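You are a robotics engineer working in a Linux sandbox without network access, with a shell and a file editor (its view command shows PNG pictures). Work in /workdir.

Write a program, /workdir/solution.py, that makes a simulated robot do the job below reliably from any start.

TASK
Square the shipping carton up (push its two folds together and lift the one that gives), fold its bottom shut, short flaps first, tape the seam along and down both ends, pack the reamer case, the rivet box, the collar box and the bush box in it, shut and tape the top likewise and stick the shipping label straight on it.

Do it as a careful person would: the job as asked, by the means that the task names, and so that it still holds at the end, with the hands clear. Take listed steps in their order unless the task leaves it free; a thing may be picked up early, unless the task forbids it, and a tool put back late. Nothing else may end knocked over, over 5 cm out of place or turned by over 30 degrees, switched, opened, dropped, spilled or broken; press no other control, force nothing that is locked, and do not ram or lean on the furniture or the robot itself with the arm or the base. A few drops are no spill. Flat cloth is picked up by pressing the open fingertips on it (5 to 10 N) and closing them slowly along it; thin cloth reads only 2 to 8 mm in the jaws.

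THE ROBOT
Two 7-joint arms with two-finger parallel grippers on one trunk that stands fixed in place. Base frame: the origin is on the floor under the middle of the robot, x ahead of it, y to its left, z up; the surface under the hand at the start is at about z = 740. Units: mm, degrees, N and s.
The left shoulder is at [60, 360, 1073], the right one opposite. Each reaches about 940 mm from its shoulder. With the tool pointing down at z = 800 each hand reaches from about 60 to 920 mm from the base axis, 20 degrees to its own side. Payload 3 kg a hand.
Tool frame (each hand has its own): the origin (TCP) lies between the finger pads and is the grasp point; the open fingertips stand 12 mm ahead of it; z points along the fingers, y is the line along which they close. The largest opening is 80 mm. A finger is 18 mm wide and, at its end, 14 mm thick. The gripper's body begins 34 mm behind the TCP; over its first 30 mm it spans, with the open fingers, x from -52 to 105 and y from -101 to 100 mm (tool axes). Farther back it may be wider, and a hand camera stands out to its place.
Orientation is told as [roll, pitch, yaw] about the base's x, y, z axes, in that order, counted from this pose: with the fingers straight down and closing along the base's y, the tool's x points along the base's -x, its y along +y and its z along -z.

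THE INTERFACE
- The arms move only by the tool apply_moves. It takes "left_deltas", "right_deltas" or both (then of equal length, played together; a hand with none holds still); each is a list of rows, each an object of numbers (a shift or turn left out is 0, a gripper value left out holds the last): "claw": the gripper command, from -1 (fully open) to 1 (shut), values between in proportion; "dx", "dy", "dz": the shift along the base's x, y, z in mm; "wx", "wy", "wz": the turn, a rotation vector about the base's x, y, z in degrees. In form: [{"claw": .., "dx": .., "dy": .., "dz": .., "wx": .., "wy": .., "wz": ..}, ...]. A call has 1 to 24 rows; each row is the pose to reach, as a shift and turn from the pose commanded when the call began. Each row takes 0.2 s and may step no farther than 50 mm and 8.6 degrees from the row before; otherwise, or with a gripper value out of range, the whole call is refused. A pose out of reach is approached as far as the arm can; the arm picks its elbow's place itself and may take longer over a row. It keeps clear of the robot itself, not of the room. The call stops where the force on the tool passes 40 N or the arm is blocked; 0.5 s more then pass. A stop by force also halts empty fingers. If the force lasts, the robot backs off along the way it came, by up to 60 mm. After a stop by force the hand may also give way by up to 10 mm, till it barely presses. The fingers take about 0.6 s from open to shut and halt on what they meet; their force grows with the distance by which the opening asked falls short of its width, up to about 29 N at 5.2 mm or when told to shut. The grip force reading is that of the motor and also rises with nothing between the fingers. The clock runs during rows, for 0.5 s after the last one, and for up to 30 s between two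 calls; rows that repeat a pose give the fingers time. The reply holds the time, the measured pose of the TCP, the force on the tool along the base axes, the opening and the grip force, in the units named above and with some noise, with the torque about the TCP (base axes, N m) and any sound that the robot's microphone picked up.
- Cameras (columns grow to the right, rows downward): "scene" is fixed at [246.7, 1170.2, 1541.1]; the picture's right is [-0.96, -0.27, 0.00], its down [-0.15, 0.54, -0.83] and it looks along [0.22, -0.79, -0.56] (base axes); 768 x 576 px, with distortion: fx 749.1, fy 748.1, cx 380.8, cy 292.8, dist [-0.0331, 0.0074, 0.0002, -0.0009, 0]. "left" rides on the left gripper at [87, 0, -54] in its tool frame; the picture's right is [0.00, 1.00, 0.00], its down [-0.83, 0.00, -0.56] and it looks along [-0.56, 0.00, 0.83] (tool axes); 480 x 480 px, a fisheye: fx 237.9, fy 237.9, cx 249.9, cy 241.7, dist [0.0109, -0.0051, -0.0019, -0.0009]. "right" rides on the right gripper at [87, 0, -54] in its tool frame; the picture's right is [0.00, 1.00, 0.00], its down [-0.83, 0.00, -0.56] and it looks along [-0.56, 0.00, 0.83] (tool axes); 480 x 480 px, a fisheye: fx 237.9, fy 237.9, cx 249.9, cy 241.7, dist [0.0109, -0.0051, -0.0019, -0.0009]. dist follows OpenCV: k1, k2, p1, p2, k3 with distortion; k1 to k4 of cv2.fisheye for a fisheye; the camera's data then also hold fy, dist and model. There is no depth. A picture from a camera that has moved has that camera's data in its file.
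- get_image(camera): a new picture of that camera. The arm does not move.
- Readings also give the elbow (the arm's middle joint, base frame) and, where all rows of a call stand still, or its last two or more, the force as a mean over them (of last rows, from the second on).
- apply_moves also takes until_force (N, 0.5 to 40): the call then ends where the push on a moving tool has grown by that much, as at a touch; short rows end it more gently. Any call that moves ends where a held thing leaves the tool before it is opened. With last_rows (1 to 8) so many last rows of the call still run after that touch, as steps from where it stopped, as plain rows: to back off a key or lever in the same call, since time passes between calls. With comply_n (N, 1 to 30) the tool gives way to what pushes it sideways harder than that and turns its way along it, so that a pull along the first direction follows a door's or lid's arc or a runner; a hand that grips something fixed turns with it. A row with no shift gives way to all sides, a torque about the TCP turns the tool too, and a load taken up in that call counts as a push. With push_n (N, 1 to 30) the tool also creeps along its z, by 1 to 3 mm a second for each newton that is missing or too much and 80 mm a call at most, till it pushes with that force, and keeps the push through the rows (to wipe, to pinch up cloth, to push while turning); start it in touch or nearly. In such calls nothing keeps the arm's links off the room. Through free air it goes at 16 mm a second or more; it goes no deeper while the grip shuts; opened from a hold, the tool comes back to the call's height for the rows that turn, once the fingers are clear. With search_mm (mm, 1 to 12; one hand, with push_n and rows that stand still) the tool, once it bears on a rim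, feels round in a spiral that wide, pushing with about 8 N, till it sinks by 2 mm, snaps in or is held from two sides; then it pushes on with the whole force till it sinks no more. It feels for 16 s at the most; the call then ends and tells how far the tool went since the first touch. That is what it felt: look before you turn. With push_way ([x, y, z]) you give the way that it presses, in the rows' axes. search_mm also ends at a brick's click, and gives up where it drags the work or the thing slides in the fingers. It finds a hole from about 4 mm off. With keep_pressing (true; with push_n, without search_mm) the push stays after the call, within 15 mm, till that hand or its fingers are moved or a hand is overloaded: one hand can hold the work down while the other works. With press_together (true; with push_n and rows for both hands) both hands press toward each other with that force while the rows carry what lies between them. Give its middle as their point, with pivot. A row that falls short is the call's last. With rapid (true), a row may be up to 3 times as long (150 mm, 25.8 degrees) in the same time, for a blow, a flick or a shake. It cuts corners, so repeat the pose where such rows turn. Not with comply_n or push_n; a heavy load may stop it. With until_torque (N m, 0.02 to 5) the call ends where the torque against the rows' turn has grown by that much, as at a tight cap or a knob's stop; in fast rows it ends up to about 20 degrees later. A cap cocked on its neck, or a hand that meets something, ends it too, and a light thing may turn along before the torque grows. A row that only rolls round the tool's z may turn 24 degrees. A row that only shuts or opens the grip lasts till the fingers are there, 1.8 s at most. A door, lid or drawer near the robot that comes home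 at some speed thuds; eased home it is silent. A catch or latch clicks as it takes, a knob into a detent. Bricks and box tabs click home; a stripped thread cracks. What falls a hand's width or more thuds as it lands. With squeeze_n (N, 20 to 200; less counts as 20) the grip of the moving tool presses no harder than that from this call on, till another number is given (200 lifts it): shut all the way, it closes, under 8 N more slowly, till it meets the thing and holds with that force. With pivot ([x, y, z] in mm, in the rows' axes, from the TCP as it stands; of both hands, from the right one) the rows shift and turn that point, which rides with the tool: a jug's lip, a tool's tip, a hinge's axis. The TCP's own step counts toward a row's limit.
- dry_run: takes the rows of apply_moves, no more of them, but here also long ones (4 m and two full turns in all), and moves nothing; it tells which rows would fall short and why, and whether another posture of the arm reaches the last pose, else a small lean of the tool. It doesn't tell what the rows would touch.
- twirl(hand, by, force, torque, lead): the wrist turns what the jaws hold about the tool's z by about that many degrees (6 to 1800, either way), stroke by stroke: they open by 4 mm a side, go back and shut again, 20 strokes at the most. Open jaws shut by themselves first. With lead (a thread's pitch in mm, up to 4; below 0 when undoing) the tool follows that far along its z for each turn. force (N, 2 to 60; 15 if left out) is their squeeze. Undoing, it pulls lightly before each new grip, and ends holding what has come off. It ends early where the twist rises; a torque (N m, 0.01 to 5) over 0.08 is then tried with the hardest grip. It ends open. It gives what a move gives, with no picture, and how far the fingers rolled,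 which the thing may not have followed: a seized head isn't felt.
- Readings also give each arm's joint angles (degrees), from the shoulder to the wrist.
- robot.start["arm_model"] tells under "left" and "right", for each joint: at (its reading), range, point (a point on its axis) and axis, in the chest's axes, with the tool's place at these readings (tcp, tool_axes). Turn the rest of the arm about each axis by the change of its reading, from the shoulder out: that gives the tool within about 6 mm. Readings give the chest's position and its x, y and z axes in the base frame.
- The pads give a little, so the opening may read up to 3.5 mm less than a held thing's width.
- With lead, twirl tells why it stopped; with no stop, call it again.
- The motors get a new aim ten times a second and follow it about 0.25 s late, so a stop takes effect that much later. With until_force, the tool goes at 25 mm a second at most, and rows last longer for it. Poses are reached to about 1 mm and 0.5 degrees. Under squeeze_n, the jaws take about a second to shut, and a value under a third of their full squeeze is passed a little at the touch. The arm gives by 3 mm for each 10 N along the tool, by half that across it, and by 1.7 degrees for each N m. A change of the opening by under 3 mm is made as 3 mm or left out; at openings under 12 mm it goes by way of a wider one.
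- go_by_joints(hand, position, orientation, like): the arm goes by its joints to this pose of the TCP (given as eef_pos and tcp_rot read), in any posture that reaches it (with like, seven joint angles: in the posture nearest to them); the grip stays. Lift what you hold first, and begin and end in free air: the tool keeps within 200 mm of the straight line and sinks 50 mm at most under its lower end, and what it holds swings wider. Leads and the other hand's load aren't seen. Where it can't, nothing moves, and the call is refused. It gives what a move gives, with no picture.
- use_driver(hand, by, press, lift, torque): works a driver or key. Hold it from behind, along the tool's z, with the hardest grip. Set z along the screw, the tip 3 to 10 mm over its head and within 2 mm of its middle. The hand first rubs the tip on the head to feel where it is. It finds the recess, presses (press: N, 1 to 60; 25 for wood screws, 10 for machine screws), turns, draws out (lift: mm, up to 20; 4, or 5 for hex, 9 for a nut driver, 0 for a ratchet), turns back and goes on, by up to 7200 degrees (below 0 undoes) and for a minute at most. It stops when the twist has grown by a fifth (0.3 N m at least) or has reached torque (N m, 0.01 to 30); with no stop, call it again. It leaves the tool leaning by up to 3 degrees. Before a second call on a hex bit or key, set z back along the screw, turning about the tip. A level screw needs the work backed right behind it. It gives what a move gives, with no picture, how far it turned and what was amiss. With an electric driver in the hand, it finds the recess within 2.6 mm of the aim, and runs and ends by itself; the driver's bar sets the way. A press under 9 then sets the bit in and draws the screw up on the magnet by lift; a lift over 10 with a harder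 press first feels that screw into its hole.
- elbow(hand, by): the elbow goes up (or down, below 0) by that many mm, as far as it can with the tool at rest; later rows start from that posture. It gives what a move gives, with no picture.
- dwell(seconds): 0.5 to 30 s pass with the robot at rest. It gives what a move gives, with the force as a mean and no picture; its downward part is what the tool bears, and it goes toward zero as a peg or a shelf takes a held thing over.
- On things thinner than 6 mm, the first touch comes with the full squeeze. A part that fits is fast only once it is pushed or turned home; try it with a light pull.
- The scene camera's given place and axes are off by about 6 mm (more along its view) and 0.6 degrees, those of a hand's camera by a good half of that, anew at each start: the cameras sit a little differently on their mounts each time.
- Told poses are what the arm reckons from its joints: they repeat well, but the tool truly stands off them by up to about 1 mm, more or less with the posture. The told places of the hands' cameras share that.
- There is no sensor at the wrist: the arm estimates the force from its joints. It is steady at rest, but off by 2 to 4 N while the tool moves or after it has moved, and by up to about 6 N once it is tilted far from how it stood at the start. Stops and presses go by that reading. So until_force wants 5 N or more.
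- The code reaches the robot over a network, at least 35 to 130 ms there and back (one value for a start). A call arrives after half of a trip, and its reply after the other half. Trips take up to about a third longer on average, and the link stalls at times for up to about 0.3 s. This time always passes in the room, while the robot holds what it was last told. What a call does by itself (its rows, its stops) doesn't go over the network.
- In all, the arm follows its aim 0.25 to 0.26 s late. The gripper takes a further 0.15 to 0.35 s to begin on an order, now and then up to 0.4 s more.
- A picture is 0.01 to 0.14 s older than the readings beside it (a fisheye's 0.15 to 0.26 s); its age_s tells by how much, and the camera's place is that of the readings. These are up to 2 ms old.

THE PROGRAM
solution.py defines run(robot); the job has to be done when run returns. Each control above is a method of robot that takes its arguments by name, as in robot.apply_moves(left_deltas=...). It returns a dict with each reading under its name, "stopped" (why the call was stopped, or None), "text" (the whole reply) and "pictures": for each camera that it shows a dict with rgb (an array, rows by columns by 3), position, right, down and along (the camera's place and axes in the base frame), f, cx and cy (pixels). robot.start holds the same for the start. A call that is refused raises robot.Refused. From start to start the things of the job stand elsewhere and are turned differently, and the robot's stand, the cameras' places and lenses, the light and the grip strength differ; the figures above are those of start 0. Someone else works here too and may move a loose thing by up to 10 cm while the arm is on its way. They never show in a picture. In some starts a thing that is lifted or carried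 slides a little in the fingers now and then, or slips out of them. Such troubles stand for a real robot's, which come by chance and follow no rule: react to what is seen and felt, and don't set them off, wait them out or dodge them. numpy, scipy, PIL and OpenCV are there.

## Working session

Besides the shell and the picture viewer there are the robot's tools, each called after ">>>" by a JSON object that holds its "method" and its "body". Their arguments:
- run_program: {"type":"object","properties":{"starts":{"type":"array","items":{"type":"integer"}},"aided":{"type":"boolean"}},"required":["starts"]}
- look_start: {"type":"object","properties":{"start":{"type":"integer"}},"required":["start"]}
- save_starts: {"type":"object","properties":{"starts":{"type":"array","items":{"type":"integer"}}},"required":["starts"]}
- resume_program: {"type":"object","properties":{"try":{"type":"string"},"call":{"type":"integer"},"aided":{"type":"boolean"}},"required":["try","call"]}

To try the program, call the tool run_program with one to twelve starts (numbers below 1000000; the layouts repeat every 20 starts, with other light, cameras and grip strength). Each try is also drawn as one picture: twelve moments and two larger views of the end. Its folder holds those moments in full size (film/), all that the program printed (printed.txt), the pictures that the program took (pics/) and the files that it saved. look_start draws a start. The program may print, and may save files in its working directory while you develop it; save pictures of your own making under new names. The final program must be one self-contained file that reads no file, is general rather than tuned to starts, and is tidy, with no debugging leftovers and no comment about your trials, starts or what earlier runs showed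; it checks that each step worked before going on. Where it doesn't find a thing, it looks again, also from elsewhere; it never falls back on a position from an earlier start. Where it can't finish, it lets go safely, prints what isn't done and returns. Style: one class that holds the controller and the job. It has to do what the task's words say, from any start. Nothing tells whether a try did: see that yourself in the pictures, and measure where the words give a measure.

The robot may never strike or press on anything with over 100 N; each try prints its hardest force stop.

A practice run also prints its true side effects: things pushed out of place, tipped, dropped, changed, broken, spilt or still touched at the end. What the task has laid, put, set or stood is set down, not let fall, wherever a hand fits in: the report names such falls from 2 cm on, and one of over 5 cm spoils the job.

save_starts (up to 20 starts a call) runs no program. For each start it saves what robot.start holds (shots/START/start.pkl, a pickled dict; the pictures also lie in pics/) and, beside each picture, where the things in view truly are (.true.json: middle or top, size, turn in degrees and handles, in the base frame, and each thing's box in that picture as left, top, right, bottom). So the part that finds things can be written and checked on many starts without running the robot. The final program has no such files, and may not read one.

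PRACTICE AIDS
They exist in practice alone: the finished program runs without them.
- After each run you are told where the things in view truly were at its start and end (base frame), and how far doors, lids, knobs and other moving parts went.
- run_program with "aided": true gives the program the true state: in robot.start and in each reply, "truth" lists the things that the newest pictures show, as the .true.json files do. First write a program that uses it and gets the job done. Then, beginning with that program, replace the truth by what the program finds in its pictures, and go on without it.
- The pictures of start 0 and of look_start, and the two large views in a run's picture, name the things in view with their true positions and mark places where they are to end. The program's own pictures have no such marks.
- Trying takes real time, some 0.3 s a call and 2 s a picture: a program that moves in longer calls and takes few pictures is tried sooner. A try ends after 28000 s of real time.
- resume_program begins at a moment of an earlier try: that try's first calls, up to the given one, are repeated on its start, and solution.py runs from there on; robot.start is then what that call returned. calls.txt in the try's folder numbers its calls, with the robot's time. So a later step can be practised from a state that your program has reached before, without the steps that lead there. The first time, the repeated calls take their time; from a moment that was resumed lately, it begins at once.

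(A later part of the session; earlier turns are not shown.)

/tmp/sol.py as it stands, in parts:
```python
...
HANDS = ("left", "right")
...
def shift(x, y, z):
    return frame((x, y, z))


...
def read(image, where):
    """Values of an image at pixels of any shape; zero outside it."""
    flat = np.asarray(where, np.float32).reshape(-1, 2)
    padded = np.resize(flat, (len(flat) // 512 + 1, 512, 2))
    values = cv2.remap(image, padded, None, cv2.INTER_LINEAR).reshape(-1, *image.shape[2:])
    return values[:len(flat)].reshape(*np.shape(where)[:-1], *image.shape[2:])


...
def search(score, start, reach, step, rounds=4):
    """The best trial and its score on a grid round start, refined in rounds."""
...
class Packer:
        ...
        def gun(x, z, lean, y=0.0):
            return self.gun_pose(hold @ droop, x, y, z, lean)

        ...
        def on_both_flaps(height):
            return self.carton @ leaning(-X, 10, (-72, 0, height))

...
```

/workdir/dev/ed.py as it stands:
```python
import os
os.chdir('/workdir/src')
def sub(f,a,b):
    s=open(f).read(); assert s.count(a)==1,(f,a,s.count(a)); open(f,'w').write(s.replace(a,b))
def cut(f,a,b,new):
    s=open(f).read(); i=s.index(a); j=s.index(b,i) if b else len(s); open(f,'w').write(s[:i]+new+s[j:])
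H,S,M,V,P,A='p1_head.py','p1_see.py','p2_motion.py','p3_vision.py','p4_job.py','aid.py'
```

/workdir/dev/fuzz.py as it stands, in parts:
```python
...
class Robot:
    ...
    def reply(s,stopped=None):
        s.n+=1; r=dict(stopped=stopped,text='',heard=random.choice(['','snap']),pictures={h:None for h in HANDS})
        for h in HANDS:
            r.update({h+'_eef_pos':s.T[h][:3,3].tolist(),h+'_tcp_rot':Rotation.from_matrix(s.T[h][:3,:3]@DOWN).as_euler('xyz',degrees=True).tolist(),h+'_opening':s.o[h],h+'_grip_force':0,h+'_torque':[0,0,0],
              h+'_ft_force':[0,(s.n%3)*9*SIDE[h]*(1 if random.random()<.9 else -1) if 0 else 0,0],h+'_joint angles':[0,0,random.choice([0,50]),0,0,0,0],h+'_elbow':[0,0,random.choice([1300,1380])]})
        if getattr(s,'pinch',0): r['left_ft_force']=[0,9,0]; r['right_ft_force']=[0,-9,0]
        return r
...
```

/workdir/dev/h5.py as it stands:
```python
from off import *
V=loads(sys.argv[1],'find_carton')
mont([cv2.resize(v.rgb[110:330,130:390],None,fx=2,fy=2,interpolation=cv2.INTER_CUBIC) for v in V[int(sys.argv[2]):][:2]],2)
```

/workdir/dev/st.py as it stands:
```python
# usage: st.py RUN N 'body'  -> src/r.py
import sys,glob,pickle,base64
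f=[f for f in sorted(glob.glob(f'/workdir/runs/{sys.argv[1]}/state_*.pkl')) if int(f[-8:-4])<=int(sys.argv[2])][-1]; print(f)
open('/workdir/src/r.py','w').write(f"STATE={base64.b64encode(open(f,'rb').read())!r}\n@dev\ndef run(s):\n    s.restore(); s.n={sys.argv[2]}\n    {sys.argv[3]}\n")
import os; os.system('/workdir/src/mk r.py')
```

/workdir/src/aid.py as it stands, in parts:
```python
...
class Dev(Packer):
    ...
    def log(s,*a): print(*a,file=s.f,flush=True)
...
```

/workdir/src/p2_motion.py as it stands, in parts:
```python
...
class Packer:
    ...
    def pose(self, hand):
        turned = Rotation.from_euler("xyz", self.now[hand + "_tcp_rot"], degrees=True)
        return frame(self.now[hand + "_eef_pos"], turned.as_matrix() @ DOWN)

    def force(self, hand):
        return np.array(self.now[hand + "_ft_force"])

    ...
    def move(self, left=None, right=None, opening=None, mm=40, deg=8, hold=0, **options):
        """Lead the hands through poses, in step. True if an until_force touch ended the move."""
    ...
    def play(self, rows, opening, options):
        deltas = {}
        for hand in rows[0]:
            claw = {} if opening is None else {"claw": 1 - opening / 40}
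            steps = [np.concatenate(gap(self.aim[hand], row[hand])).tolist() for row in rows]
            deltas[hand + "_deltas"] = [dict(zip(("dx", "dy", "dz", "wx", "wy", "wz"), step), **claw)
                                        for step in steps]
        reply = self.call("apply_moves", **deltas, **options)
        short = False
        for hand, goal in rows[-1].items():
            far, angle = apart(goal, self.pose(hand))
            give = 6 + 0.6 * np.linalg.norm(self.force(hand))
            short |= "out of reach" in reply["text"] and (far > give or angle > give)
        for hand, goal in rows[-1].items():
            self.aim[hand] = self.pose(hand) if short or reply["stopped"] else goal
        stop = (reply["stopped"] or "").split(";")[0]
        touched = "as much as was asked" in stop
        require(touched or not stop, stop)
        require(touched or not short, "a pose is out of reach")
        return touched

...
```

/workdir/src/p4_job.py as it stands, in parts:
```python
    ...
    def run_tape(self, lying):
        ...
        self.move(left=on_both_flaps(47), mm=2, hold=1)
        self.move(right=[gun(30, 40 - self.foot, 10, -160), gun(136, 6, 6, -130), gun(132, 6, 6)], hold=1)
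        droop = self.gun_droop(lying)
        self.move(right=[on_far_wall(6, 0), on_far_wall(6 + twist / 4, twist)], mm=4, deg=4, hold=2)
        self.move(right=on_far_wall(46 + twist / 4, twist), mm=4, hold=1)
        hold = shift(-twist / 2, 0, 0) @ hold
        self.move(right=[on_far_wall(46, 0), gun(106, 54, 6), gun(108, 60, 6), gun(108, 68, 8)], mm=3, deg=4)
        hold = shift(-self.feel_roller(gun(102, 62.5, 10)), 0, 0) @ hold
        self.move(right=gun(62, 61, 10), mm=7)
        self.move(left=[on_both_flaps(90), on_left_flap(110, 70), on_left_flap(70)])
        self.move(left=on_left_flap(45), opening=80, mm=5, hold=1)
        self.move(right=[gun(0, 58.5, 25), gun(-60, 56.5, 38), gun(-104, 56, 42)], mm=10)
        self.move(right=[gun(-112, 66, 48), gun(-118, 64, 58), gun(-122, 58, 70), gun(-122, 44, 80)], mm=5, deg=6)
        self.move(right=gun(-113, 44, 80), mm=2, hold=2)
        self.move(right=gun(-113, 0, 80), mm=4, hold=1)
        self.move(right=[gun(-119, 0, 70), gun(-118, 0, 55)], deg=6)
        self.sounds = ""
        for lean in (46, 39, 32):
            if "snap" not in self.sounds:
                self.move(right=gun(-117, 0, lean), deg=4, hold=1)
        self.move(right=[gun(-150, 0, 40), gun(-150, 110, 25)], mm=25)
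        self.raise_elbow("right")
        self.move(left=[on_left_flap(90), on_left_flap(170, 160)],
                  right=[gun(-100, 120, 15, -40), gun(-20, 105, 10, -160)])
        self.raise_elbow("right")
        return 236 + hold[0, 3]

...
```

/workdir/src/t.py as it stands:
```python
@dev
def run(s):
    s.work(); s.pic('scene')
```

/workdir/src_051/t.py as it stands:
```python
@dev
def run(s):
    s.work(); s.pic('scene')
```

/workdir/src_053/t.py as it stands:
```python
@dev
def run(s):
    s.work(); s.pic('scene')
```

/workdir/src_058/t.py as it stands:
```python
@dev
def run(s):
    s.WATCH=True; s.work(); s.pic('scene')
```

```bash
cd /workdir; for r in 072_start46 075_start49 075_start59; do echo $r; grep -n "run_tape\|FEEL\|DROOP\|TAPE\|CARTON" runs/$r/log.txt | grep -A22 -m1 DROOP | tail -n +9 | sed 's/Q\[[^]]*\]//g' | cut -c1-170; done; grep "CARTON\|SEEN" runs/076*/log.txt | cut -c1-200
```

```text
072_start46
160:#155 t=341.4 run_tape R [ 672   -3 1119] [ 36  76 -56] F[ 1  0 -5] M[0.16, -0.02, -0.32] o22g22  
161:#156 t=343.6 run_tape R [ 622   -2 1120] [ 41  75 -50] F[-3  0  1] M[0.22, -0.11, -0.52] o22g22   heard: rip, rip
162:#157 t=347.6 run_tape L [560  57 950] [  0 -50 -91] F[ 0 -1  0] M[0.07, 0.24, 0.0] o60  
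163:#158 t=349.5 run_tape L [560  56 933] [  0 -50 -91] F[-2  0 24] M[0.23, 0.49, -0.02] o80  
164:#159 t=354.9 run_tape R [ 401    0 1092] [ 76  49 -18] F[-2  1  1] M[0.02, -0.62, -0.3] o22g22   heard: rip, rip, rip, rip
165:#160 t=356.6 run_tape R [ 354    0 1086] [ 78  46 -17] F[-1  2  1] M[0.19, -0.69, -0.29] o22g22   heard: rip
166:#161 t=362.0 run_tape R [ 271    3 1015] [ 86  19 -13] F[-1  2 -7] M[0.22, 0.21, -0.21] o22g22  
167:#162 t=364.4 run_tape R [258   2 976] [ 88  10 -12] F[-4  1 -6] M[0.12, 0.31, -0.36] o22g22  
168:#163 t=366.5 run_tape R [265   2 975] [ 88  11 -12] F[-10   1  -5] M[0.12, 0.74, -0.43] o22g22   heard: rip
169:#164 t=369.5 run_tape R [265   2 932] [ 88  11 -12] F[-9  3 -6] M[0.2, 0.61, -0.34] o22g22   heard: rip
170:#165 t=371.1 run_tape R [ 307    1 1002] [ 82  34 -15] F[-3  1 -7] M[0.25, 0.2, -0.49] o22g22  
171:#166 t=372.6 run_tape R [ 330    1 1021] [ 79  43 -16] F[-2  0 -7] M[0.17, 0.1, -0.42] o22g22  
172:#167 t=373.9 run_tape R [ 350    1 1033] [ 76  50 -19] F[-6  2 -7] M[0.08, 0.3, -0.59] o22g21   heard: snap
173:#168 t=376.1 run_tape R [ 361    0 1161] [ 67  63 -27] F[-2  1 -8] M[0.24, 0.21, -0.42] o22g22  
174:#169 t=378.3 run_tape L [ 561  162 1051] [  0 -50 -91] F[ 1 -1  0] M[0.05, 0.27, -0.05] o80  R [ 538 -162 1161] [ 41  75 -51] F[-2  1 -6] M[0.04, 0.06, -0.44] o22g22 
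075_start49
276:#312 t=601.6 run_tape R [ 674    1 1117] [88 82 -1] F[ 6 -4 -6] M[0.6, -0.14, 0.21] o22g27   stops so far: 1, the hardest at 40 N
277:#313 t=603.7 run_tape R [ 623    0 1120] [89 79  1] F[ 5 -2  6] M[0.45, -0.44, 0.23] o25g27   heard: rip stops so far: 1, the hardest at 40 N
278:#314 t=607.7 run_tape L [559  57 951] [  0 -50 -88] F[-2  2  0] M[-0.15, -0.22, 0.16] o60   stops so far: 1, the hardest at 40 N
279:#315 t=609.5 run_tape L [559  56 933] [  0 -50 -88] F[-6  2 17] M[-0.06, -0.12, 0.28] o80   stops so far: 1, the hardest at 40 N
280:#316 t=614.9 run_tape R [ 402   -8 1090] [90 51  1] F[ 4 -4 -2] M[0.54, -0.26, 0.42] o23g27   heard: rip, rip, rip, rip, rip stops so far: 1, the hardest at 40 N
281:#317 t=616.6 run_tape R [ 356   -8 1084] [90 48  1] F[ 4 -4 -3] M[0.5, -0.13, 0.34] o23g27   heard: rip stops so far: 1, the hardest at 40 N
282:#318 t=621.9 run_tape R [ 273  -11 1015] [90 19  1] F[ 3 -3 -8] M[0.52, 0.36, 0.13] o22g28   stops so far: 1, the hardest at 40 N
283:#319 t=624.3 run_tape R [260 -11 976] [90 10  1] F[ 0 -3 -6] M[0.42, 0.62, 0.22] o22g27   heard: rip stops so far: 1, the hardest at 40 N
284:#320 t=626.2 run_tape R [267 -11 975] [90 11  1] F[-7 -4 -6] M[0.43, 0.97, 0.04] o22g27   stops so far: 1, the hardest at 40 N
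285:#321 t=629.2 run_tape R [268 -11 932] [90 11  1] F[-3 -4 -8] M[0.66, 0.9, 0.22] o23g27   heard: rip, rip stops so far: 1, the hardest at 40 N
286:#322 t=630.8 run_tape R [ 309  -11 1001] [90 35  1] F[ 2 -3 -8] M[0.66, 0.49, 0.1] o23g27   stops so far: 1, the hardest at 40 N
287:#323 t=632.1 run_tape R [ 333  -10 1020] [90 44  1] F[ 2 -3 -7] M[0.3, 0.41, 0.06] o23g27   stops so far: 1, the hardest at 40 N
288:#324 t=633.3 run_tape R [ 353   -9 1032] [90 51  1] F[ 2 -3 -8] M[0.47, 0.29, 0.12] o23g27   stops so far: 1, the hardest at 40 N
289:#325 t=634.5 run_tape R [ 372   -8 1042] [89 59  1] F[-5 -4 -4] M[0.35, 0.84, -0.09] o23g27   stops so far: 1, the hardest at 40 N
290:#326 t=636.8 run_tape R [ 362   -8 1159] [89 65  0] F[ 3 -4 -8] M[0.55, 0.42, 0.18] o22g27   heard: snap stops so far: 1, the hardest at 40 N
075_start59
120:#117 t=268.2 run_tape R [ 622   47 1120] [88 82  0] F[ 5 -1 -1] M[0.1, -0.76, 0.34] o22g43   heard: rip
121:#118 t=270.3 run_tape R [ 571   46 1121] [88 80  1] F[ 4 -1  8] M[-0.05, -0.2, 0.54] o22g43   heard: rip
122:#119 t=274.3 run_tape L [506 102 951] [  0 -49 -88] F[-1  0  0] M[0.05, -0.3, 0.05] o60  
123:#120 t=276.1 run_tape L [507 101 933] [  0 -50 -88] F[-5  2 18] M[-0.38, -0.02, 0.14] o80  
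124:#121 t=281.5 run_tape R [ 349   38 1094] [90 50  2] F[4 0 7] M[0.16, -1.05, 0.68] o22g42   heard: rip, rip, rip, rip
125:#122 t=283.0 run_tape R [ 303   36 1088] [90 46  2] F[4 0 7] M[0.2, -0.98, 0.57] o22g43   heard: rip
126:#123 t=288.5 run_tape R [ 219   33 1016] [90 19  2] F[ 2  1 -2] M[-0.08, -0.03, 0.47] o22g43  
127:#124 t=290.9 run_tape R [206  32 976] [90 10  2] F[ 2  0 -1] M[-0.37, 0.1, 0.44] o22g43  
128:#125 t=292.8 run_tape R [213  33 976] [90 11  2] F[-7  0 -1] M[-0.24, 0.44, 0.14] o22g43   heard: rip
129:#126 t=295.8 run_tape R [213  32 932] [90 11  2] F[-6  0  0] M[-0.24, 0.35, 0.46] o22g43   heard: rip, rip
130:#127 t=297.5 run_tape R [ 255   34 1003] [89 35  2] F[ 2  0 -4] M[0.13, -0.05, 0.39] o22g43  
131:#128 t=298.8 run_tape R [ 279   35 1022] [90 44  2] F[ 0  0 -3] M[-0.02, 0.0, 0.27] o22g43  
132:#129 t=300.0 run_tape R [ 298   36 1034] [89 52  2] F[-1  0 -4] M[0.03, 0.48, 0.16] o22g43   heard: snap
133:#130 t=302.1 run_tape R [ 309   36 1161] [89 65  1] F[ 0  0 -4] M[-0.13, -0.17, 0.27] o22g43  
135:#132 t=305.7 run_tape L [ 503  207 1050] [  0 -50 -88] F[ 1  1 -2] M[-0.11, -0.19, 0.04] o80  R [ 495 -117 1162] [89 80  1] F[ 2  0 -2] M[-0.03, -0.14, 0.35] o22g43  
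    SEEN red tape gun [ 478.4 -489.9  769. ] -14.0 fit ([0.74], True) err [-2.6  2.1] 1.0 tilt 0
    CARTON [555.3  14.3] yaw 0.1 moved 5 flaps [80 76 86 82] shear 1 fit 0.35; err [0.3 5.8] Bb=90 fbf=90 lbf=90 ltf=0 lw=88 rbf=90 rtf=0
    CARTON [554.8  13.6] yaw 0.1 moved 4 flaps [52 70 84 90] shear 1 fit 0.36; err [-0.2  5.1] Bb=90 fbf=90 lbf=90 ltf=0 lw=88 rbf=90 rtf=0
    CARTON [555.   14.4] yaw -0.0 moved 1 flaps [80 76 84 84] shear 1 fit 0.37; err [0.  5.9] Bb=90 fbf=90 lbf=90 ltf=0 lw=88 rbf=90 rtf=0
    SEEN red tape gun [ 474.5 -487.6  769. ] -13.2 fit ([0.73], True) err [-3.5  2.4] 0.8 tilt 0
    CARTON [555.   13.7] yaw 0.0 moved 1 flaps [52 70 84 90] shear 1 fit 0.36; err [-0.   5.2] Bb=90 Bt=2 fbf=90 lbf=90 ltf=0 lw=88 rbf=90 rtf=0
    SEEN red tape gun [ 474.9 -487.6  769. ] -13.1 fit ([0.73], True) err [-3.1  2.4] 0.9 tilt 0
    CARTON [560.2  15.2] yaw 2.0 moved 5 flaps [80 76 86 86] shear 2 fit 0.36; err [0.7 5.7] Bb=90 fbf=90 lbf=90 ltf=0 lw=88 rbf=90 rtf=0
```

```bash
cd /workdir/dev; ls /workdir/runs/076*/ | grep find_carton; python3 h5.py 076_start45 6
```

```text
v_169_find_carton_left.pkl
v_170_find_carton_right.pkl
v_184_find_carton_left.pkl
v_185_find_carton_right.pkl
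v_187_find_carton_left.pkl
v_188_find_carton_right.pkl
v_193_find_carton_left.pkl
v_194_find_carton_right.pkl
v_240_find_carton_left.pkl
v_241_find_carton_right.pkl
```

```bash
cd /workdir/dev; cat > h7.py <<'E'
import glob,re,sys
F=lambda l:[int(x) for x in re.findall(r'F\[([^\]]*)\]',l)[0].split()]
for d in sorted(glob.glob('/workdir/runs/0[5-9]*')):
    if d[-11:]<sys.argv[1]: continue
    try: L=open(d+'/log.txt').read().split('\n')
    except: continue
    out=[];err=''
    for i,l in enumerate(L):
        if 'CARTON' in l and 'err' in l: err=re.search(r'err \[([^\]]*)\]',l).group(1).split()
        if 'run_tape L' in l and 'run_tape L' in L[i-1] and ' o80' in l:
            out.append(f"{F(l)[2]-F(L[i-1])[2]}N e{err}".replace("'",""))
    if out: print(d[-11:],*out[:4])
E
python3 h7.py 060
```

```text
072_start42 20N e[-2.6, -0.7] 23N e[-2., -0.2] 24N e[-1.3, -0.6] 21N e[-1.8, -0.7]
072_start45 19N e[-1.2, 4.6] 22N e[-0.1, 4.8] 21N e[-0.6, 4.5] 18N e[-0.4, 4.7]
072_start46 24N e[-2., -0.8] 17N e[-1.2, 0.6]
072_start47 18N e[-1.6, 0.2] 21N e[-1.7, 0.1] 20N e[-1.4, -0.6] 20N e[-1.3, -0.]
072_start50 18N e[0.1, 1.3] 19N e[-0.3, 1.8]
072_start68 24N e[-1.9, 0.3] 20N e[-2.3, 1.]
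075_start45 15N e[-1., 4.4] 19N e[-0.5, 5.3] 16N e[-0.4, 5.3] 18N e[-1.2, 3.7]
075_start47 18N e[-2.2, -0.5] 18N e[-2.7, -0.2]
075_start49 17N e[-0.8, -2.6] 20N e[-1.3, -0.8]
075_start51 20N e[-1.2, -1.] 17N e[-1.2, -0.8]
075_start52 15N e[-0.8, -1.] 15N e[-0.7, -1.3] 16N e[-0.8, -1.6] 16N e[-0.6, -2.]
075_start56 18N e[1.7, -0.1] 16N e[0.5, -1.2]
075_start59 18N e[-1., -0.8] 19N e[-2.1, -0.4]
076_start45 5N e 6N e[-0., 5.2]
```

View /tmp/a.png

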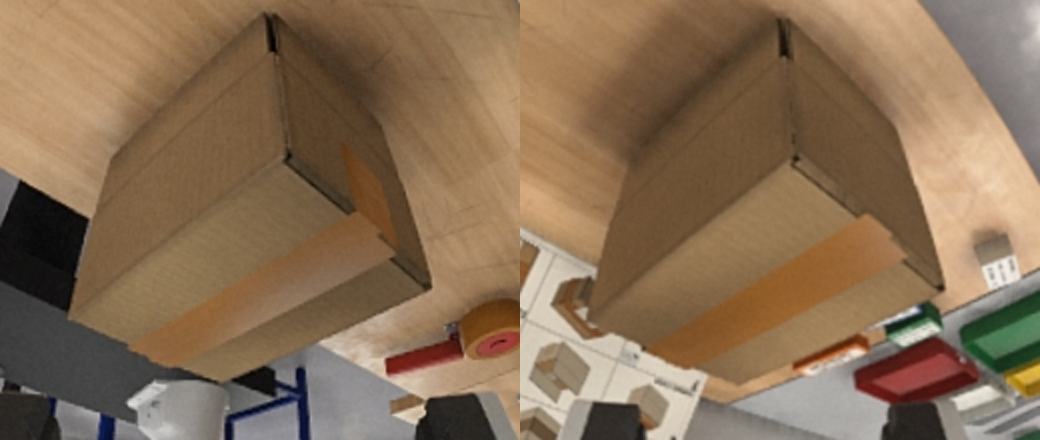

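```bash
cd /workdir; grep -n "run_tape\|FEEL\|DROOP\|TAPE\|CARTON" runs/075_start45/log.txt | grep -A22 -m1 DROOP | cut -c1-190; grep CARTON runs/075_start45/log.txt | head -8 | cut -c1-170; head -14 runs/076_start45/log.txt | cut -c1-200
```

```text
137:    DROOP 6.3 true 6.4
141:#136 t=307.2 run_tape L [485  13 990] [  0 -10  -1] F[-4 -1  0] M[-0.09, -0.43, -0.09] o60 Q[ 26   3  15 130 -11  40  48] 
142:#137 t=309.1 run_tape L [486  13 941] [  0 -10  -1] F[-3  0  9] M[-0.2, -0.27, -0.09] o59 Q[ 26   8  14 132 -15  33  51] 
143:#138 t=311.1 run_tape L [486  12 932] [  0 -10  -1] F[-3  0 15] M[-0.02, -0.1, -0.1] o58 Q[ 26   9  14 132 -16  32  52] 
144:#139 t=313.9 run_tape R [ 697   11 1062] [ 44  81 -47] F[ 2  0 -5] M[-0.52, -0.1, 0.28] o22g20 Q[-13  37  39  97  80  56  47] 
145:    DROOP 6.3 true 6.0
146:#141 t=317.7 run_tape R [ 670   10 1062] [ -54   79 -145] F[ 8  0 -5] M[-0.32, -1.16, 0.47] o30g20 Q[-15  33  40 102  82  58  61]  heard: rip
147:#142 t=320.5 run_tape R [ 670   10 1102] [ -55   78 -146] F[ 8  0 -6] M[-0.25, -0.9, 0.34] o30g20 Q[-16  29  40 102  82  59  65]  heard: rip
148:#143 t=323.9 run_tape R [ 664   11 1119] [ 53  79 -39] F[ 6  0 -3] M[-0.31, -0.42, 0.54] o23g20 Q[-16  26  42 104  84  57  47] 
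149:#144 t=326.2 run_tape R [ 615   11 1118] [ 62  77 -30] F[ 7  1 -3] M[-0.22, -0.96, 0.37] o26g21 Q[-20  18  44 114  91  59  40]  heard: rip
150:#145 t=330.2 run_tape L [551  71 951] [  0 -50 -91] F[-1 -2 -1] M[-0.34, -0.23, 0.01] o60 Q[   8   12   14  129   72   46 -126]  heard: snap
151:#146 t=332.0 run_tape L [552  71 932] [ -1 -50 -90] F[ 0 -2 14] M[-0.56, 0.38, 0.0] o80 Q[   8   14   14  128   73   46 -128] 
152:#147 t=337.5 run_tape R [ 392   15 1091] [ 83  49 -10] F[2 0 2] M[-0.36, -0.97, 0.43] o24g20 Q[-16 -25  48 154 124  75   5]  heard: rip
153:#148 t=339.1 run_tape R [ 346   15 1085] [ 83  47 -10] F[4 0 1] M[-0.55, -0.76, 0.57] o24g20 Q[ -9 -33  47 161 130  75   4]  heard: rip
154:#149 t=344.5 run_tape R [ 262   17 1016] [88 18 -8] F[2 0 1] M[-0.55, -0.84, 0.46] o23g20 Q[  2 -33  55 172 151  77 -35]  heard: rip, rip
155:#150 t=347.0 run_tape R [250  17 977] [89 10 -7] F[3 0 1] M[-0.42, -0.9, 0.42] o24g20 Q[ -2 -21  59 173 152  81 -57] 
156:#151 t=349.0 run_tape R [258  17 977] [89 10 -7] F[ 2  0 -1] M[-0.36, -0.78, 0.35] o24g20 Q[ -4 -19  58 172 150  81 -57]  heard: rip
157:#152 t=352.0 run_tape R [259  16 933] [89  9 -7] F[3 1 1] M[-0.47, -1.23, 0.42] o29g20 Q[-13   2  59 168 142  79 -76] 
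158:#153 t=353.9 run_tape R [ 299   16 1003] [86 34 -9] F[2 1 1] M[-0.29, -1.14, 0.34] o31g20 Q[ -6 -22  53 167 141  77 -26]  heard: rip
159:#154 t=355.3 run_tape R [ 322   16 1022] [84 42 -9] F[3 0 4] M[-0.44, -1.56, 0.42] o33g20 Q[ -7 -22  49 164 135  75 -14]  heard: rip
160:#155 t=356.5 run_tape R [ 344   15 1034] [ 83  49 -11] F[6 0 0] M[-0.22, -1.45, 0.34] o34g19 Q[ -8 -21  47 161 130  74  -5] 
161:#156 t=357.7 run_tape R [ 365   14 1043] [ 80  56 -13] F[ 9  1 -2] M[-0.45, -1.29, 0.37] o35g20 Q[ -9 -19  45 158 126  73   3]  heard: rip
162:#157 t=360.2 run_tape R [ 352   15 1160] [ 76  65 -16] F[ 2  0 -6] M[-0.18, 0.01, 0.18] o22g21 Q[ -1 -38  35 156 119  71  34]  heard: rip
    CARTON [560.3 -11.6] yaw -88.9 moved 5 flaps [ 0 -4  2 -2] shear 0 fit 0.43; err [0.3 4.9] Bb=0 Bt=0 lbf=0 ltf=0 lw=89 rbf=0 rtf=0
    CARTON [555.6   4. ] yaw -91.1 moved 6 flaps [0 4 2 4] shear 0 fit 0.45; err [-1.4  4. ] Bb=0 fbf=0 lbf=0 ltf=0 lw=90 rbf=0 rtf=0
    CARTON [556.1   4.1] yaw -0.7 moved 6 flaps [ 0  0 -2  4] shear 0 fit 0.45; err [-0.9  4.1] Bb=-0 fbf=0 lbf=0 ltf=0 lw=90 rbf=0 rtf=0
    CARTON [557.    6.6] yaw -0.6 moved 3 flaps [-48 -52   0   2] shear 0 fit 0.44; err [0.5 4.6] Bb=-49 fbf=-49 lbf=0 ltf=0 lw=90 rbf=0 rtf=0
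    CARTON [550.5  12.4] yaw -0.8 moved 9 flaps [54 50 90 92] shear 2 fit 0.46; err [-1.   4.4] Bb=50 fbf=52 lbf=88 ltf=0 lw=88 rbf=88 rtf=0
    CARTON [ 632.  -105.1] yaw 21.1 moved 143 flaps [92 92 92 84] shear -1 fit 0.18; [437.2  54. ] yaw -9.1 moved 121 flaps [72 68 80 82] shear 1 fit 0.19; [512.7 241.3] 
    CARTON [415.6  22.5] yaw -1.4 moved 135 flaps [60 56 78 88] shear 8 fit 0.34; err [5.6 9. ] Bb=90 Bt=1 fbf=90 lbf=90 ltf=0 lw=88 rbf=90
    CARTON [409.5  18.9] yaw -2.9 moved 7 flaps [80 88 84 84] shear 2 fit 0.36; err [-0.5  5.4] Bb=90 Bt=1 fbf=90 lbf=90 lw=88 rbf=90 rtf=0
STEP tape #123
#124 t=281.7 stand_by L [ 480  340 1060] [  0   0 -50] F[-2 -2  1] M[0.02, -0.5, -0.27] o80 Q[ 19 -22 -15 143  -7  59 -42] R [ 480 -340 1059] [ 0  0 50] F[0 1 0] M[-0.2, -0.12, 0.03] o80 Q[-13 -22  15
#125 t=285.1 hover_gun R [ 565 -510  958] [  0   0 -13] F[0 2 0] M[-0.22, -0.07, 0.01] o56 Q[-27   5  11 130  -2  44  -3] 
    SEEN red tape gun [ 478.4 -489.9  769. ] -14.0 fit ([0.74], True) err [-2.6  2.1] 1.0 tilt 0
#127 t=287.8 grasp_gun R [ 535 -504  829] [  0   0 -14] F[0 1 0] M[-0.14, -0.02, 0.01] o50 Q[-28  18  10 138  -8  25   3] 
#128 t=291.0 grasp_gun R [ 534 -504  768] [  0   0 -14] F[1 1 1] M[-0.13, -0.02, 0.04] o50 Q[-26  27   7 136 -11  17   5] 
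#129 t=293.1 grasp_gun R [ 534 -504  769] [  0   0 -14] F[1 1 1] M[-0.32, -0.17, -0.06] o22g20 Q[-26  27   7 136 -11  17   5] 
#131 t=297.6 tape R [ 551 -148  950] [89 80 -2] F[ 2  0 -5] M[-0.51, -0.17, 0.32] o22g20 Q[-35  28  37 130  82  75  18] 
    DROOP 5.7 true 6.0
#133 t=299.0 feel_roller R [ 551 -148  941] [ 61  78 -30] F[ 3  1 -5] M[-0.3, -0.01, 0.5] o22g20 Q[-34  26  37 131  82  71  19] 
#134 t=301.3 feel_roller R [ 551 -148  936] [ 61  78 -30] F[ 3  1 -6] M[-0.26, 0.03, 0.5] o22g20 Q[-33  27  37 131  82  70  18] stopped in row 8 (right hand): the force on the tool changed by as much 
#135 t=302.4 feel_roller L [ 480  340 1060] [  0   0 -50] F[-2  0  0] M[-0.1, -0.31, -0.04] o80 Q[ 19 -22 -15 143  -7  59 -42] R [ 551 -148  936] [ 61  78 -30] F[ 3  1 -6] M[-0.27, 0.03, 0.49] o22g20 
    FEEL 4.2
#136 t=305.2 run_tape L [485  12 990] [  0 -10  -1] F[-2 -1  1] M[0.2, -0.29, -0.13] o60 Q[ 26   3  15 130 -11  40  47] 
```

```bash
cd /workdir; ls runs/075_start45 | grep -v pkl; grep -n "on_left_flap" src_058/p4_job.py; ls runs/075_start45/*.py 2>/dev/null; find . -name "*.py" -newer runs/072_start42/log.txt | head -30
```

```text
calls.txt
film
film.png
log.txt
pics
printed.txt
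solution.py
604:        def on_left_flap(height, y=55):
616:        self.move(left=[on_both_flaps(90), on_left_flap(110, 70), on_left_flap(70)])
617:        self.move(left=on_left_flap(45), opening=80, mm=5, hold=1)
629:        self.move(left=[on_left_flap(90), on_left_flap(170, 160)],
runs/075_start45/solution.py
./src/r.py
./src/p1_head.py
./src/p4_job.py
./src/aid.py
./src/p2_motion.py
./src/p1_see.py
./solution.py
./dev/h5.py
./dev/h7.py
./dev/w1.py
./dev/h4.py
./dev/h3.py
./dev/h6.py
./runs/075_start51/solution.py
./runs/075_start49/solution.py
./runs/075_start45/solution.py
./runs/073_start45/solution.py
./runs/074_start45/solution.py
./runs/075_start47/solution.py
./runs/075_start52/solution.py
./runs/075_start56/solution.py
./runs/075_start59/solution.py
./runs/076_start45/solution.py
```

```bash
cd /workdir; diff runs/075_start45/solution.py runs/076_start45/solution.py | cut -c1-200 | head -120; grep -n "apply_moves" runs/076_start45/calls.txt | sed -n '/^14[6-9]/p' | cut -c1-400; sed -n 146,152p runs/076_start45/calls.txt | cut -c1-300
```

```text
144a145
> LEFT_HAND_SWEEP = [(-103, 0, 0), (-103, 180, 0), (-18, 272, 0), (18, 272, 0), (118, 205, 0), (118, 0, 0)]
146c147
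< GUN_GRIP = 53  # in the gun's frame, which lies mid-handle with x toward the roll
---
> GUN_GRIP = 58  # in the gun's frame, which lies mid-handle with x toward the roll
621c622
<         self.near_edge = self.left_edge = self.leaflet = None
---
>         self.near_edge = self.left_edge = self.leaflet = self.flat = None
903,904c904,905
<         outlines = [rectangle(pose, *sides) for pose in (level(*self.spot, TABLE), self.home(0))
<                     for sides in ((-160, 160, -270, 100), (-100, 100, 0, 140), (-45, 45, 0, 155))]
---
>         outlines = [outline for pose in (level(*self.spot, TABLE), self.home(0))
>                     for outline in (rectangle(pose, -160, 160, -270, 100), place(pose, LEFT_HAND_SWEEP))]
1125a1127,1128
>         if self.flat is not None and self.is_square():
>             return
1128c1131
<         flat = self.carton
---
>         flat = self.flat = self.carton
1152,1153c1155,1164
<         self.carton, self.foot = flat @ shift(12, 0, 78) @ turn(X, 90), 126
<         require(abs(self.find_carton(OPEN).shear) < 11, "the carton did not stay square")
---
>         require(self.is_square(), "the carton did not stay square")
> 
>     def is_square(self):
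>         """Whether the carton stands squared where it lay flat."""
>         self.carton, self.foot = self.flat @ shift(12, 0, 78) @ turn(X, 90), 126
>         with contextlib.suppress(Trouble):
>             if abs(self.find_carton(OPEN).shear) < 11:
>                 return True
>         self.carton, self.foot, self.flaps = self.flat, None, None
>         return False
1483,1485c1494,1496
<     def beside_carton(self, height, hold=GUN_HOLD):
<         """Tool pose that holds the gun upright beside the carton, its roller at a height over the table."""
<         return self.gun_pose(hold, 0, -160, 11 + height - self.foot, 10)
---
>     def beside_carton(self, hold=GUN_HOLD):
>         """Tool pose that holds the gun upright beside the carton, its roller on the table."""
>         return self.gun_pose(hold, 0, -160, 11 - self.foot, 10)
1490c1501
<         lying, upright = gun @ held, self.beside_carton(0) @ shift(GUN_GRIP - x, 0, 0)
---
>         lying, upright = gun @ held, self.beside_carton() @ shift(GUN_GRIP - x, 0, 0)
1504,1507c1515,1518
<     def return_gun(self):
<         """Swing the gun back into its place, or into the open if it has slid in the fingers."""
<         x, _ = self.gun_grip()
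<         goal = self.gun_home if x == GUN_GRIP else self.open_place([tool((x, 0, 0), -Z, -X)])
---
>     def return_gun(self, x=GUN_GRIP):
>         """Swing the gun, held at x, back into its place, or into the open if it has slid far in the fingers."""
>         x = min(x, self.gun_grip()[0])
>         goal = self.gun_home if x > 30 else self.open_place([tool((x, 0, 0), -Z, -X)])
1520,1522c1531,1533
<     def feel_roller(self, hold):
<         """Touch the table with the roller, which tells how much farther than reckoned it stands out."""
<         self.move(right=self.beside_carton(9, hold), hold=2)
---
>     def feel_roller(self, touching):
>         """Lower the roller to where it should touch. Returns how much farther than reckoned it stands out."""
>         self.move(right=shift(0, 0, 9) @ touching, mm=20, hold=2)
1524c1535
<         require(self.move(right=self.beside_carton(-12, hold), mm=1, until_force=6), "the tape gun has slipped")
---
>         require(self.move(right=shift(0, 0, -12) @ touching, mm=1, until_force=6), "the tape gun has slipped")
1526c1537
<         return self.pose("right")[2, 3] - self.beside_carton(0, hold)[2, 3] + 0.05 * (self.force("right")[2] - free)
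---
>         return self.pose("right")[2, 3] - touching[2, 3] + 0.05 * (self.force("right")[2] - free)
1531c1542,1543
<         A weak grip presses the roller on the far wall only if the hand twists and wedges the handle.
---
>         A weak grip presses the roller on the far wall only if the hand twists and wedges the handle,
>         which then creeps out of the fingers. Returns where along its handle the gun is held in the end.
1534c1546
<         hold = shift(-self.feel_roller(GUN_HOLD @ droop), 0, 0) @ GUN_HOLD
---
>         hold = shift(-self.feel_roller(self.beside_carton(GUN_HOLD @ droop)), 0, 0) @ GUN_HOLD
1554,1556c1566,1570
<         self.move(right=[on_far_wall(6, 0), on_far_wall(6, twist)], mm=4, deg=4, hold=2)
<         self.move(right=on_far_wall(46, twist), mm=4, hold=1)
<         self.move(right=[on_far_wall(46, 0), gun(106, 54, 6), gun(108, 60, 6), gun(106, 61.5, 8)], mm=3, deg=4)
---
>         self.move(right=[on_far_wall(6, 0), on_far_wall(6 + twist / 4, twist)], mm=4, deg=4, hold=2)
>         self.move(right=on_far_wall(46 + twist / 4, twist), mm=4, hold=1)
>         hold = shift(-twist / 2, 0, 0) @ hold
>         self.move(right=[on_far_wall(46, 0), gun(106, 54, 6), gun(108, 60, 6), gun(108, 68, 8)], mm=3, deg=4)
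>         hold = shift(-self.feel_roller(gun(102, 62.5, 10)), 0, 0) @ hold
1573a1588
>         return 236 + hold[0, 3]
1593,1594c1608
<         self.run_tape(lying)
<         self.return_gun()
---
>         self.return_gun(self.run_tape(lying))
1840a1855,1856
>     def feel_roller(s,t):
>         r=super().feel_roller(t); s.log('    FEEL %.1f'%r); return r
1895a1912
> STATE=b'gASVrwgAAAAAAAB9lCiMBW1vdW50lH2UKIwEbGVmdJSMFm51bXB5Ll9jb3JlLm11bHRpYXJyYXmUjAxfcmVjb25zdHJ1Y3SUk5SMBW51bXB5lIwHbmRhcnJheZSTlEsAhZRDAWKUh5RSlChLAUsESwSGlGgHjAVkdHlwZZSTlIwCZjiUiYiHlFKUKEsDjA
1898c1915,1916
<     s.work(); s.pic('scene')
---
>     s.restore(); s.n=123
>     s.attempt(s.tape,2); s.attempt(s.stow_gun)
147:147 329.1 s apply_moves
148:148 333.1 s apply_moves
149:149 334.9 s apply_moves
146 327.3 s dwell
147 329.1 s apply_moves
148 333.1 s apply_moves
149 334.9 s apply_moves
150 340.4 s apply_moves
151 342.0 s apply_moves
152 347.4 s apply_moves
```

```bash
cd /workdir; sed -n 20,26p runs/076_start45/log.txt | sed 's/Q\[[^]]*\]//g' | cut -c1-330; sed -n 90,93p runs/076_start45/log.txt | sed 's/Q\[[^]]*\]//g' | cut -c1-330
```

```text
#142 t=318.6 run_tape R [ 670   10 1101] [ -60   79 -150] F[ 8  0 -6] M[-0.38, -0.94, 0.48] o30g20   heard: rip, rip
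#143 t=322.2 run_tape R [ 665   12 1127] [ 54  80 -38] F[ 2  0 -5] M[-0.31, -0.09, 0.37] o22g20  
#144 t=323.4 feel_roller R [ 652   12 1131] [ 60  79 -31] F[ 2  0 -5] M[-0.37, -0.02, 0.31] o22g20  
#145 t=326.1 feel_roller R [ 652   12 1125] [ 60  78 -31] F[ 2  0 -4] M[-0.39, -0.05, 0.32] o22g20  stopped in row 10 (right hand): the force on the tool changed by as much as was asked; the commanded pose now lies on the row's line, as far along as the tool got heard: rip
#146 t=327.3 feel_roller L [486  13 932] [  0 -10  -1] F[-1 -1  2] M[-0.04, -0.11, -0.18] o60  R [ 652   12 1125] [ 60  78 -31] F[ 2  0 -4] M[-0.39, -0.03, 0.31] o22g21  
    FEEL 2.2
#147 t=329.1 run_tape R [ 613   11 1124] [ 61  78 -30] F[4 0 0] M[-0.25, -0.2, 0.48] o22g20   heard: rip
#215 t=460.2 feel_roller R [ 657   14 1131] [ 61  79 -29] F[ 4  1 -6] M[-0.32, -0.08, 0.53] o22g20  
#216 t=462.9 feel_roller R [ 657   14 1124] [ 62  79 -28] F[ 3  0 -1] M[-0.34, -0.17, 0.51] o22g20  stopped in row 10 (right hand): the force on the tool changed by as much as was asked; the commanded pose now lies on the row's line, as far along as the tool got heard: rip
#217 t=464.0 feel_roller L [490  13 933] [  0 -10   0] F[-1 -1  2] M[0.04, -0.05, 0.0] o60  R [ 657   14 1124] [ 62  79 -28] F[ 3  0 -1] M[-0.29, -0.18, 0.52] o22g20  
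    FEEL 2.1
```

```bash
cd /workdir/dev; cat > e1.py <<'E'
from ed import *
sub(M,'''        for hand, goal in rows[-1].items():
            self.aim[hand] = self.pose(hand) if short or reply["stopped"] else goal
''','''        for hand, goal in rows[-1].items():
            self.aim[hand] = self.pose(hand) if short else goal
        if reply["stopped"]:
            self.aim = {hand: self.pose(hand) for hand in HANDS}
''')
sub(P,'''        self.move(right=gun(62, 61, 10), mm=7)
''','''        self.move(left=on_both_flaps(47), mm=3)
        self.move(right=gun(62, 61, 10), mm=7)
''')
sub(P,'''        self.move(right=[gun(-112, 66, 48), gun(-118, 64, 58), gun(-122, 58, 70), gun(-122, 44, 80)], mm=5, deg=6)
        self.move(right=gun(-113, 44, 80), mm=2, hold=2)
''','''        self.move(right=[gun(-112, 66, 48), gun(-118, 64, 58), gun(-122, 58, 70), gun(-122, 44, 80)],
                  mm=5, deg=6, hold=2)
        free = self.force("right")
        for deeper in (0, 2.5, 2.5):
            hold = shift(deeper, 0, 0) @ hold
            self.move(right=gun(-113, 44, 80), mm=2, hold=2)
            if (free - self.force("right")) @ self.carton[:3, 0] > 6:
                break
''')
E
python3 e1.py; python3 st.py 075_start45 123 "s.attempt(s.tape,2); s.attempt(s.stow_gun)"
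```

```text
/workdir/runs/075_start45/state_0123.pkl
```

>>> {"method": "resume_program", "body": {"try": "075_start45", "call": 123, "aided": true}}

```text
start 45: the program ran to its end; ended at 391 s after 53 calls; force stops 0; side effects: none; picture: runs/077_start45/film.png
truly, at the start (base frame, mm): shipping carton middle [549.0, -183.0, 742.0], turned -81.0 degrees; reamer case middle [434.0, 62.0, 752.0], turned 56.0 degrees; shipping carton inside top [505.0, -189.0, 818.0], turned -81.0 degrees; rivet box middle [572.0, -14.0, 758.0], turned 167.0 degrees; collar box middle [620.0, 143.0, 758.0], turned 136.0 degrees; bush box middle [455.0, 328.0, 757.0], turned 78.0 degrees; shipping label middle [818.0, -415.0, 815.0], turned -89.0 degrees; shipping carton back bottom flap middle [484.0, -344.0, 751.0], turned to 0.0 degrees (shut 90.0, open 0.0); shipping carton front bottom flap middle [462.0, -196.0, 742.0], turned to 0.0 degrees (shut 90.0, open 0.0); shipping carton left bottom flap middle [461.0, -166.0, 748.0], turned to 0.0 degrees (shut 90.0, open 0.0); shipping carton back wall middle [572.0, -331.0, 751.0], turned to 178.0 degrees (shut 90.0, open 0.0); shipping carton left wall middle [545.0, -153.0, 748.0], turned to 2.0 degrees (shut 90.0, open 0.0); shipping carton back top flap middle [660.0, -317.0, 751.0], turned to 0.0 degrees (shut 90.0, open 0.0); shipping carton front top flap middle [637.0, -169.0, 742.0], turned to 0.0 degrees (shut 90.0, open 0.0); shipping carton left top flap middle [629.0, -140.0, 748.0], turned to 0.0 degrees (shut 90.0, open 0.0); red tape gun middle [576.0, -500.0, 769.0], turned -15.0 degrees
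truly, at the end (base frame, mm): shipping carton middle [554.0, 86.0, 866.0], turned 180.0 degrees; reamer case middle [758.0, 370.0, 752.0], turned -180.0 degrees; shipping carton inside top [554.0, 9.0, 911.0], turned 180.0 degrees; rivet box middle [608.0, 291.0, 758.0], turned 171.0 degrees; collar box middle [607.0, 369.0, 758.0], turned 180.0 degrees; bush box middle [455.0, 328.0, 757.0], turned 78.0 degrees; shipping label middle [818.0, -415.0, 815.0], turned -89.0 degrees; red tape gun middle [576.0, -497.0, 769.0], turned -14.0 degrees; shipping carton left bottom flap middle [621.0, 9.0, 913.0], turned to 90.0 degrees (shut 90.0, open 0.0); shipping carton front bottom flap middle [554.0, 47.0, 917.0], turned to 90.3 degrees (shut 90.0, open 0.0); shipping carton left wall middle [659.0, 8.0, 866.0], turned to 88.4 degrees (shut 90.0, open 0.0); shipping carton back bottom flap middle [550.0, -30.0, 917.0], turned to 90.1 degrees (shut 90.0, open 0.0); shipping carton right bottom flap middle [484.0, 8.0, 913.0], turned to 90.0 degrees (shut 90.0, open 0.0); shipping carton left top flap middle [659.0, 8.0, 782.0], turned to 0.2 degrees (shut 90.0, open 0.0); shipping carton front top flap middle [554.0, 84.0, 778.0], turned to 2.0 degrees (shut 90.0, open 0.0); shipping carton right wall middle [445.0, 9.0, 866.0], turned to 88.4 degrees (shut 90.0, open 0.0)
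truly, parts that move: shipping carton back bottom flap turns from 90 (shut) to 0 (open) degrees: 0 at the start, 0 to 90.3 on the way, 90.1 at the end; shipping carton front bottom flap turns from 90 (shut) to 0 (open) degrees: 0 at the start, 0 to 90.3 on the way, 90.3 at the end; shipping carton left bottom flap turns from 90 (shut) to 0 (open) degrees: 0 at the start, 0 to 90 on the way, 90 at the end; shipping carton back wall turns from 90 (shut) to 0 (open) degrees: 178 at the start, 91.5 to 178 on the way, 91.6 at the end; shipping carton left wall turns from 90 (shut) to 0 (open) degrees: 2 at the start, 2 to 88.5 on the way, 88.4 at the end; shipping carton back top flap turns from 90 (shut) to 0 (open) degrees: 0 at the start, 0 to 1.4 on the way, 0.6 at the end; shipping carton front top flap turns from 90 (shut) to 0 (open) degrees: 0 at the start, 0 to 2 on the way, 2 at the end; shipping carton left top flap turns from 90 (shut) to 0 (open) degrees: 0 at the start, 0 to 0.2 on the way, 0.2 at the end
```

```bash
cd /workdir; grep "run_tape\|FEEL\|DROOP\|TAPE\|CARTON\|SEEN\|MISH" runs/077*/log.txt | sed 's/Q\[[^]]*\]//g' | cut -c1-150; cd dev; python3 h5.py 077_start45 0
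```

```text
    SEEN red tape gun [ 476.9 -489.9  769. ] -14.0 fit ([0.72], True) err [-4.1  2.1] 1.0 tilt 0
    DROOP 5.7 true 6.2
    FEEL 5.8
#136 t=305.1 run_tape L [485  13 989] [  0 -10  -1] F[-3 -1  1] M[0.03, -0.34, -0.15] o60  
#137 t=306.9 run_tape L [485  13 941] [  0 -10  -1] F[-3 -1  9] M[0.01, -0.29, 0.01] o59  
#138 t=308.9 run_tape L [486  12 932] [  0 -10  -1] F[-4 -1 13] M[0.21, -0.16, -0.12] o58  
#139 t=311.7 run_tape R [ 697   11 1058] [ 48  82 -43] F[ 2 -1 -4] M[-0.48, -0.17, 0.36] o22g20  
    DROOP 5.7 true 6.5
#141 t=315.5 run_tape R [ 670   10 1062] [ -56   80 -147] F[ 8  0 -5] M[-0.43, -1.02, 0.28] o29g20   heard: rip
#142 t=318.3 run_tape R [ 670   10 1103] [ -56   80 -147] F[ 8  0 -6] M[-0.3, -1.02, 0.38] o30g20   heard: rip
#143 t=322.0 run_tape R [ 665   11 1129] [ 54  80 -37] F[ 2  1 -6] M[-0.31, -0.06, 0.35] o22g20  
    FEEL 1.7
#147 t=328.2 run_tape L [486  12 932] [  0 -10  -1] F[-2 -1 13] M[0.29, -0.11, -0.19] o60  
#148 t=330.1 run_tape R [ 613   11 1125] [ 62  78 -30] F[5 0 2] M[-0.45, -0.15, 0.59] o22g20   heard: rip
#149 t=334.1 run_tape L [551  71 951] [  0 -50 -91] F[ 0 -2 -1] M[-0.24, -0.01, 0.28] o60  
#150 t=335.9 run_tape L [552  71 932] [  0 -50 -91] F[-6 -2 18] M[-0.32, -0.03, 0.22] o80  
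#151 t=341.5 run_tape R [ 388   14 1096] [ 83  50 -10] F[4 1 1] M[-0.34, -0.76, 0.53] o22g20   heard: rip, rip, rip, rip
#152 t=343.1 run_tape R [ 342   15 1090] [84 47 -9] F[4 0 0] M[-0.36, -0.68, 0.35] o22g20   heard: rip
#153 t=348.5 run_tape R [ 258   16 1022] [88 20 -7] F[ 3 -1 -4] M[-0.42, 0.14, 0.41] o22g20  
#154 t=351.6 run_tape R [243  16 977] [89 10 -7] F[ 3  0 -4] M[-0.56, 0.01, 0.39] o22g21  
#155 t=353.6 run_tape R [251  17 977] [89 11 -7] F[-3  1 -4] M[-0.49, 0.35, 0.37] o22g20   heard: rip
#156 t=355.0 run_tape R [253  16 976] [89 11 -7] F[-2  0 -5] M[-0.41, 0.3, 0.48] o22g20  
#157 t=356.5 run_tape R [256  16 976] [89 11 -7] F[-2  0 -4] M[-0.5, 0.41, 0.37] o23g20   heard: rip
#158 t=359.5 run_tape R [257  16 932] [89 11 -7] F[-2  1 -5] M[-0.28, 0.29, 0.49] o24g20   heard: rip
#159 t=361.3 run_tape R [ 297   16 1003] [86 35 -8] F[ 2  0 -6] M[-0.25, -0.04, 0.33] o23g20  
#160 t=362.7 run_tape R [ 321   15 1022] [85 44 -9] F[ 3  0 -7] M[-0.19, -0.02, 0.37] o23g20  
#161 t=364.1 run_tape R [ 341   15 1034] [ 83  50 -10] F[ 1  1 -6] M[-0.34, 0.06, 0.25] o23g20  
#162 t=365.4 run_tape R [ 361   15 1045] [ 81  58 -11] F[-4  0 -2] M[-0.44, 0.45, 0.28] o23g20  
#163 t=367.8 run_tape R [ 352   15 1162] [ 77  64 -15] F[ 3  0 -7] M[-0.26, -0.05, 0.4] o23g21   heard: snap
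#164 t=369.8 run_tape L [ 552  176 1050] [  0 -50 -91] F[-2 -2 -3] M[-0.34, -0.34, 0.15] o80  R [ 529 -148 1162] [ 60  78 -31] F[ 1  1 -6] M[-0.34, -0
    CARTON [552.1  14.2] yaw -1.3 moved 2 flaps [80 76 84 82] shear 1 fit 0.36; err [0.1 5.2] Bb=90 fbf=90 lbf=90 ltf=0 lw=88 rbf=90 rtf=0
    TAPE 1.0
    SEEN red tape gun [ 477.9 -488.4  769. ] -13.2 fit ([0.73], True) err [-3.1  2.6] 0.8 tilt 0
```

View /tmp/a.png

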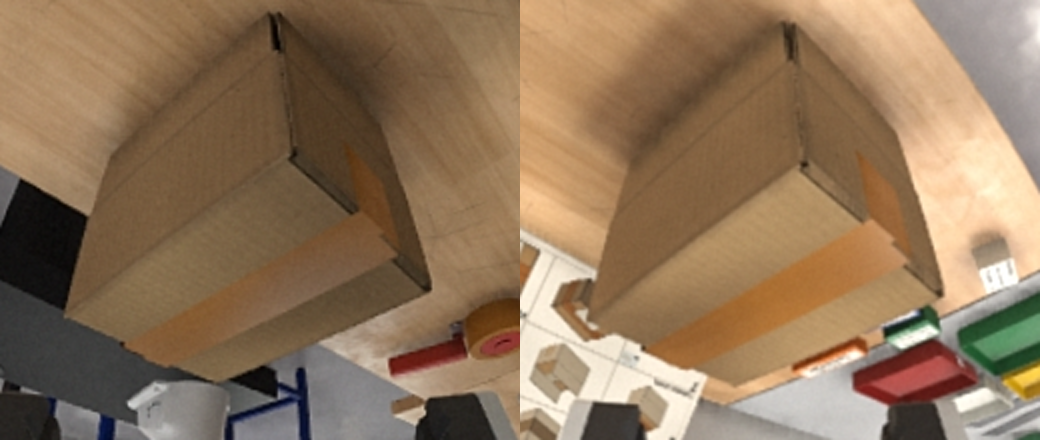

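```bash
cd /workdir/dev; python3 - <<'E'
from ed import *
sub(P,"@ self.carton[:3, 0] > 6:","@ self.carton[:3, 0] > 5:")
E
cd /workdir/src; ./mk t.py; cd ../dev; python3 fuzz.py 6 2>&1 | tail -5
```

```text
not run 1718 self.one(hand, shift(0, 0, TABLE + 15 - self.aim[hand][2, 3]) @ self.aim[hand], mm=5, unti
not run 1757 raise
not run 1774 except (Trouble, self.robot.Refused):
not run 1775 print("Not done: " + "; ".join(task for task, _ in plan[index:]))
not run 1776 return
```

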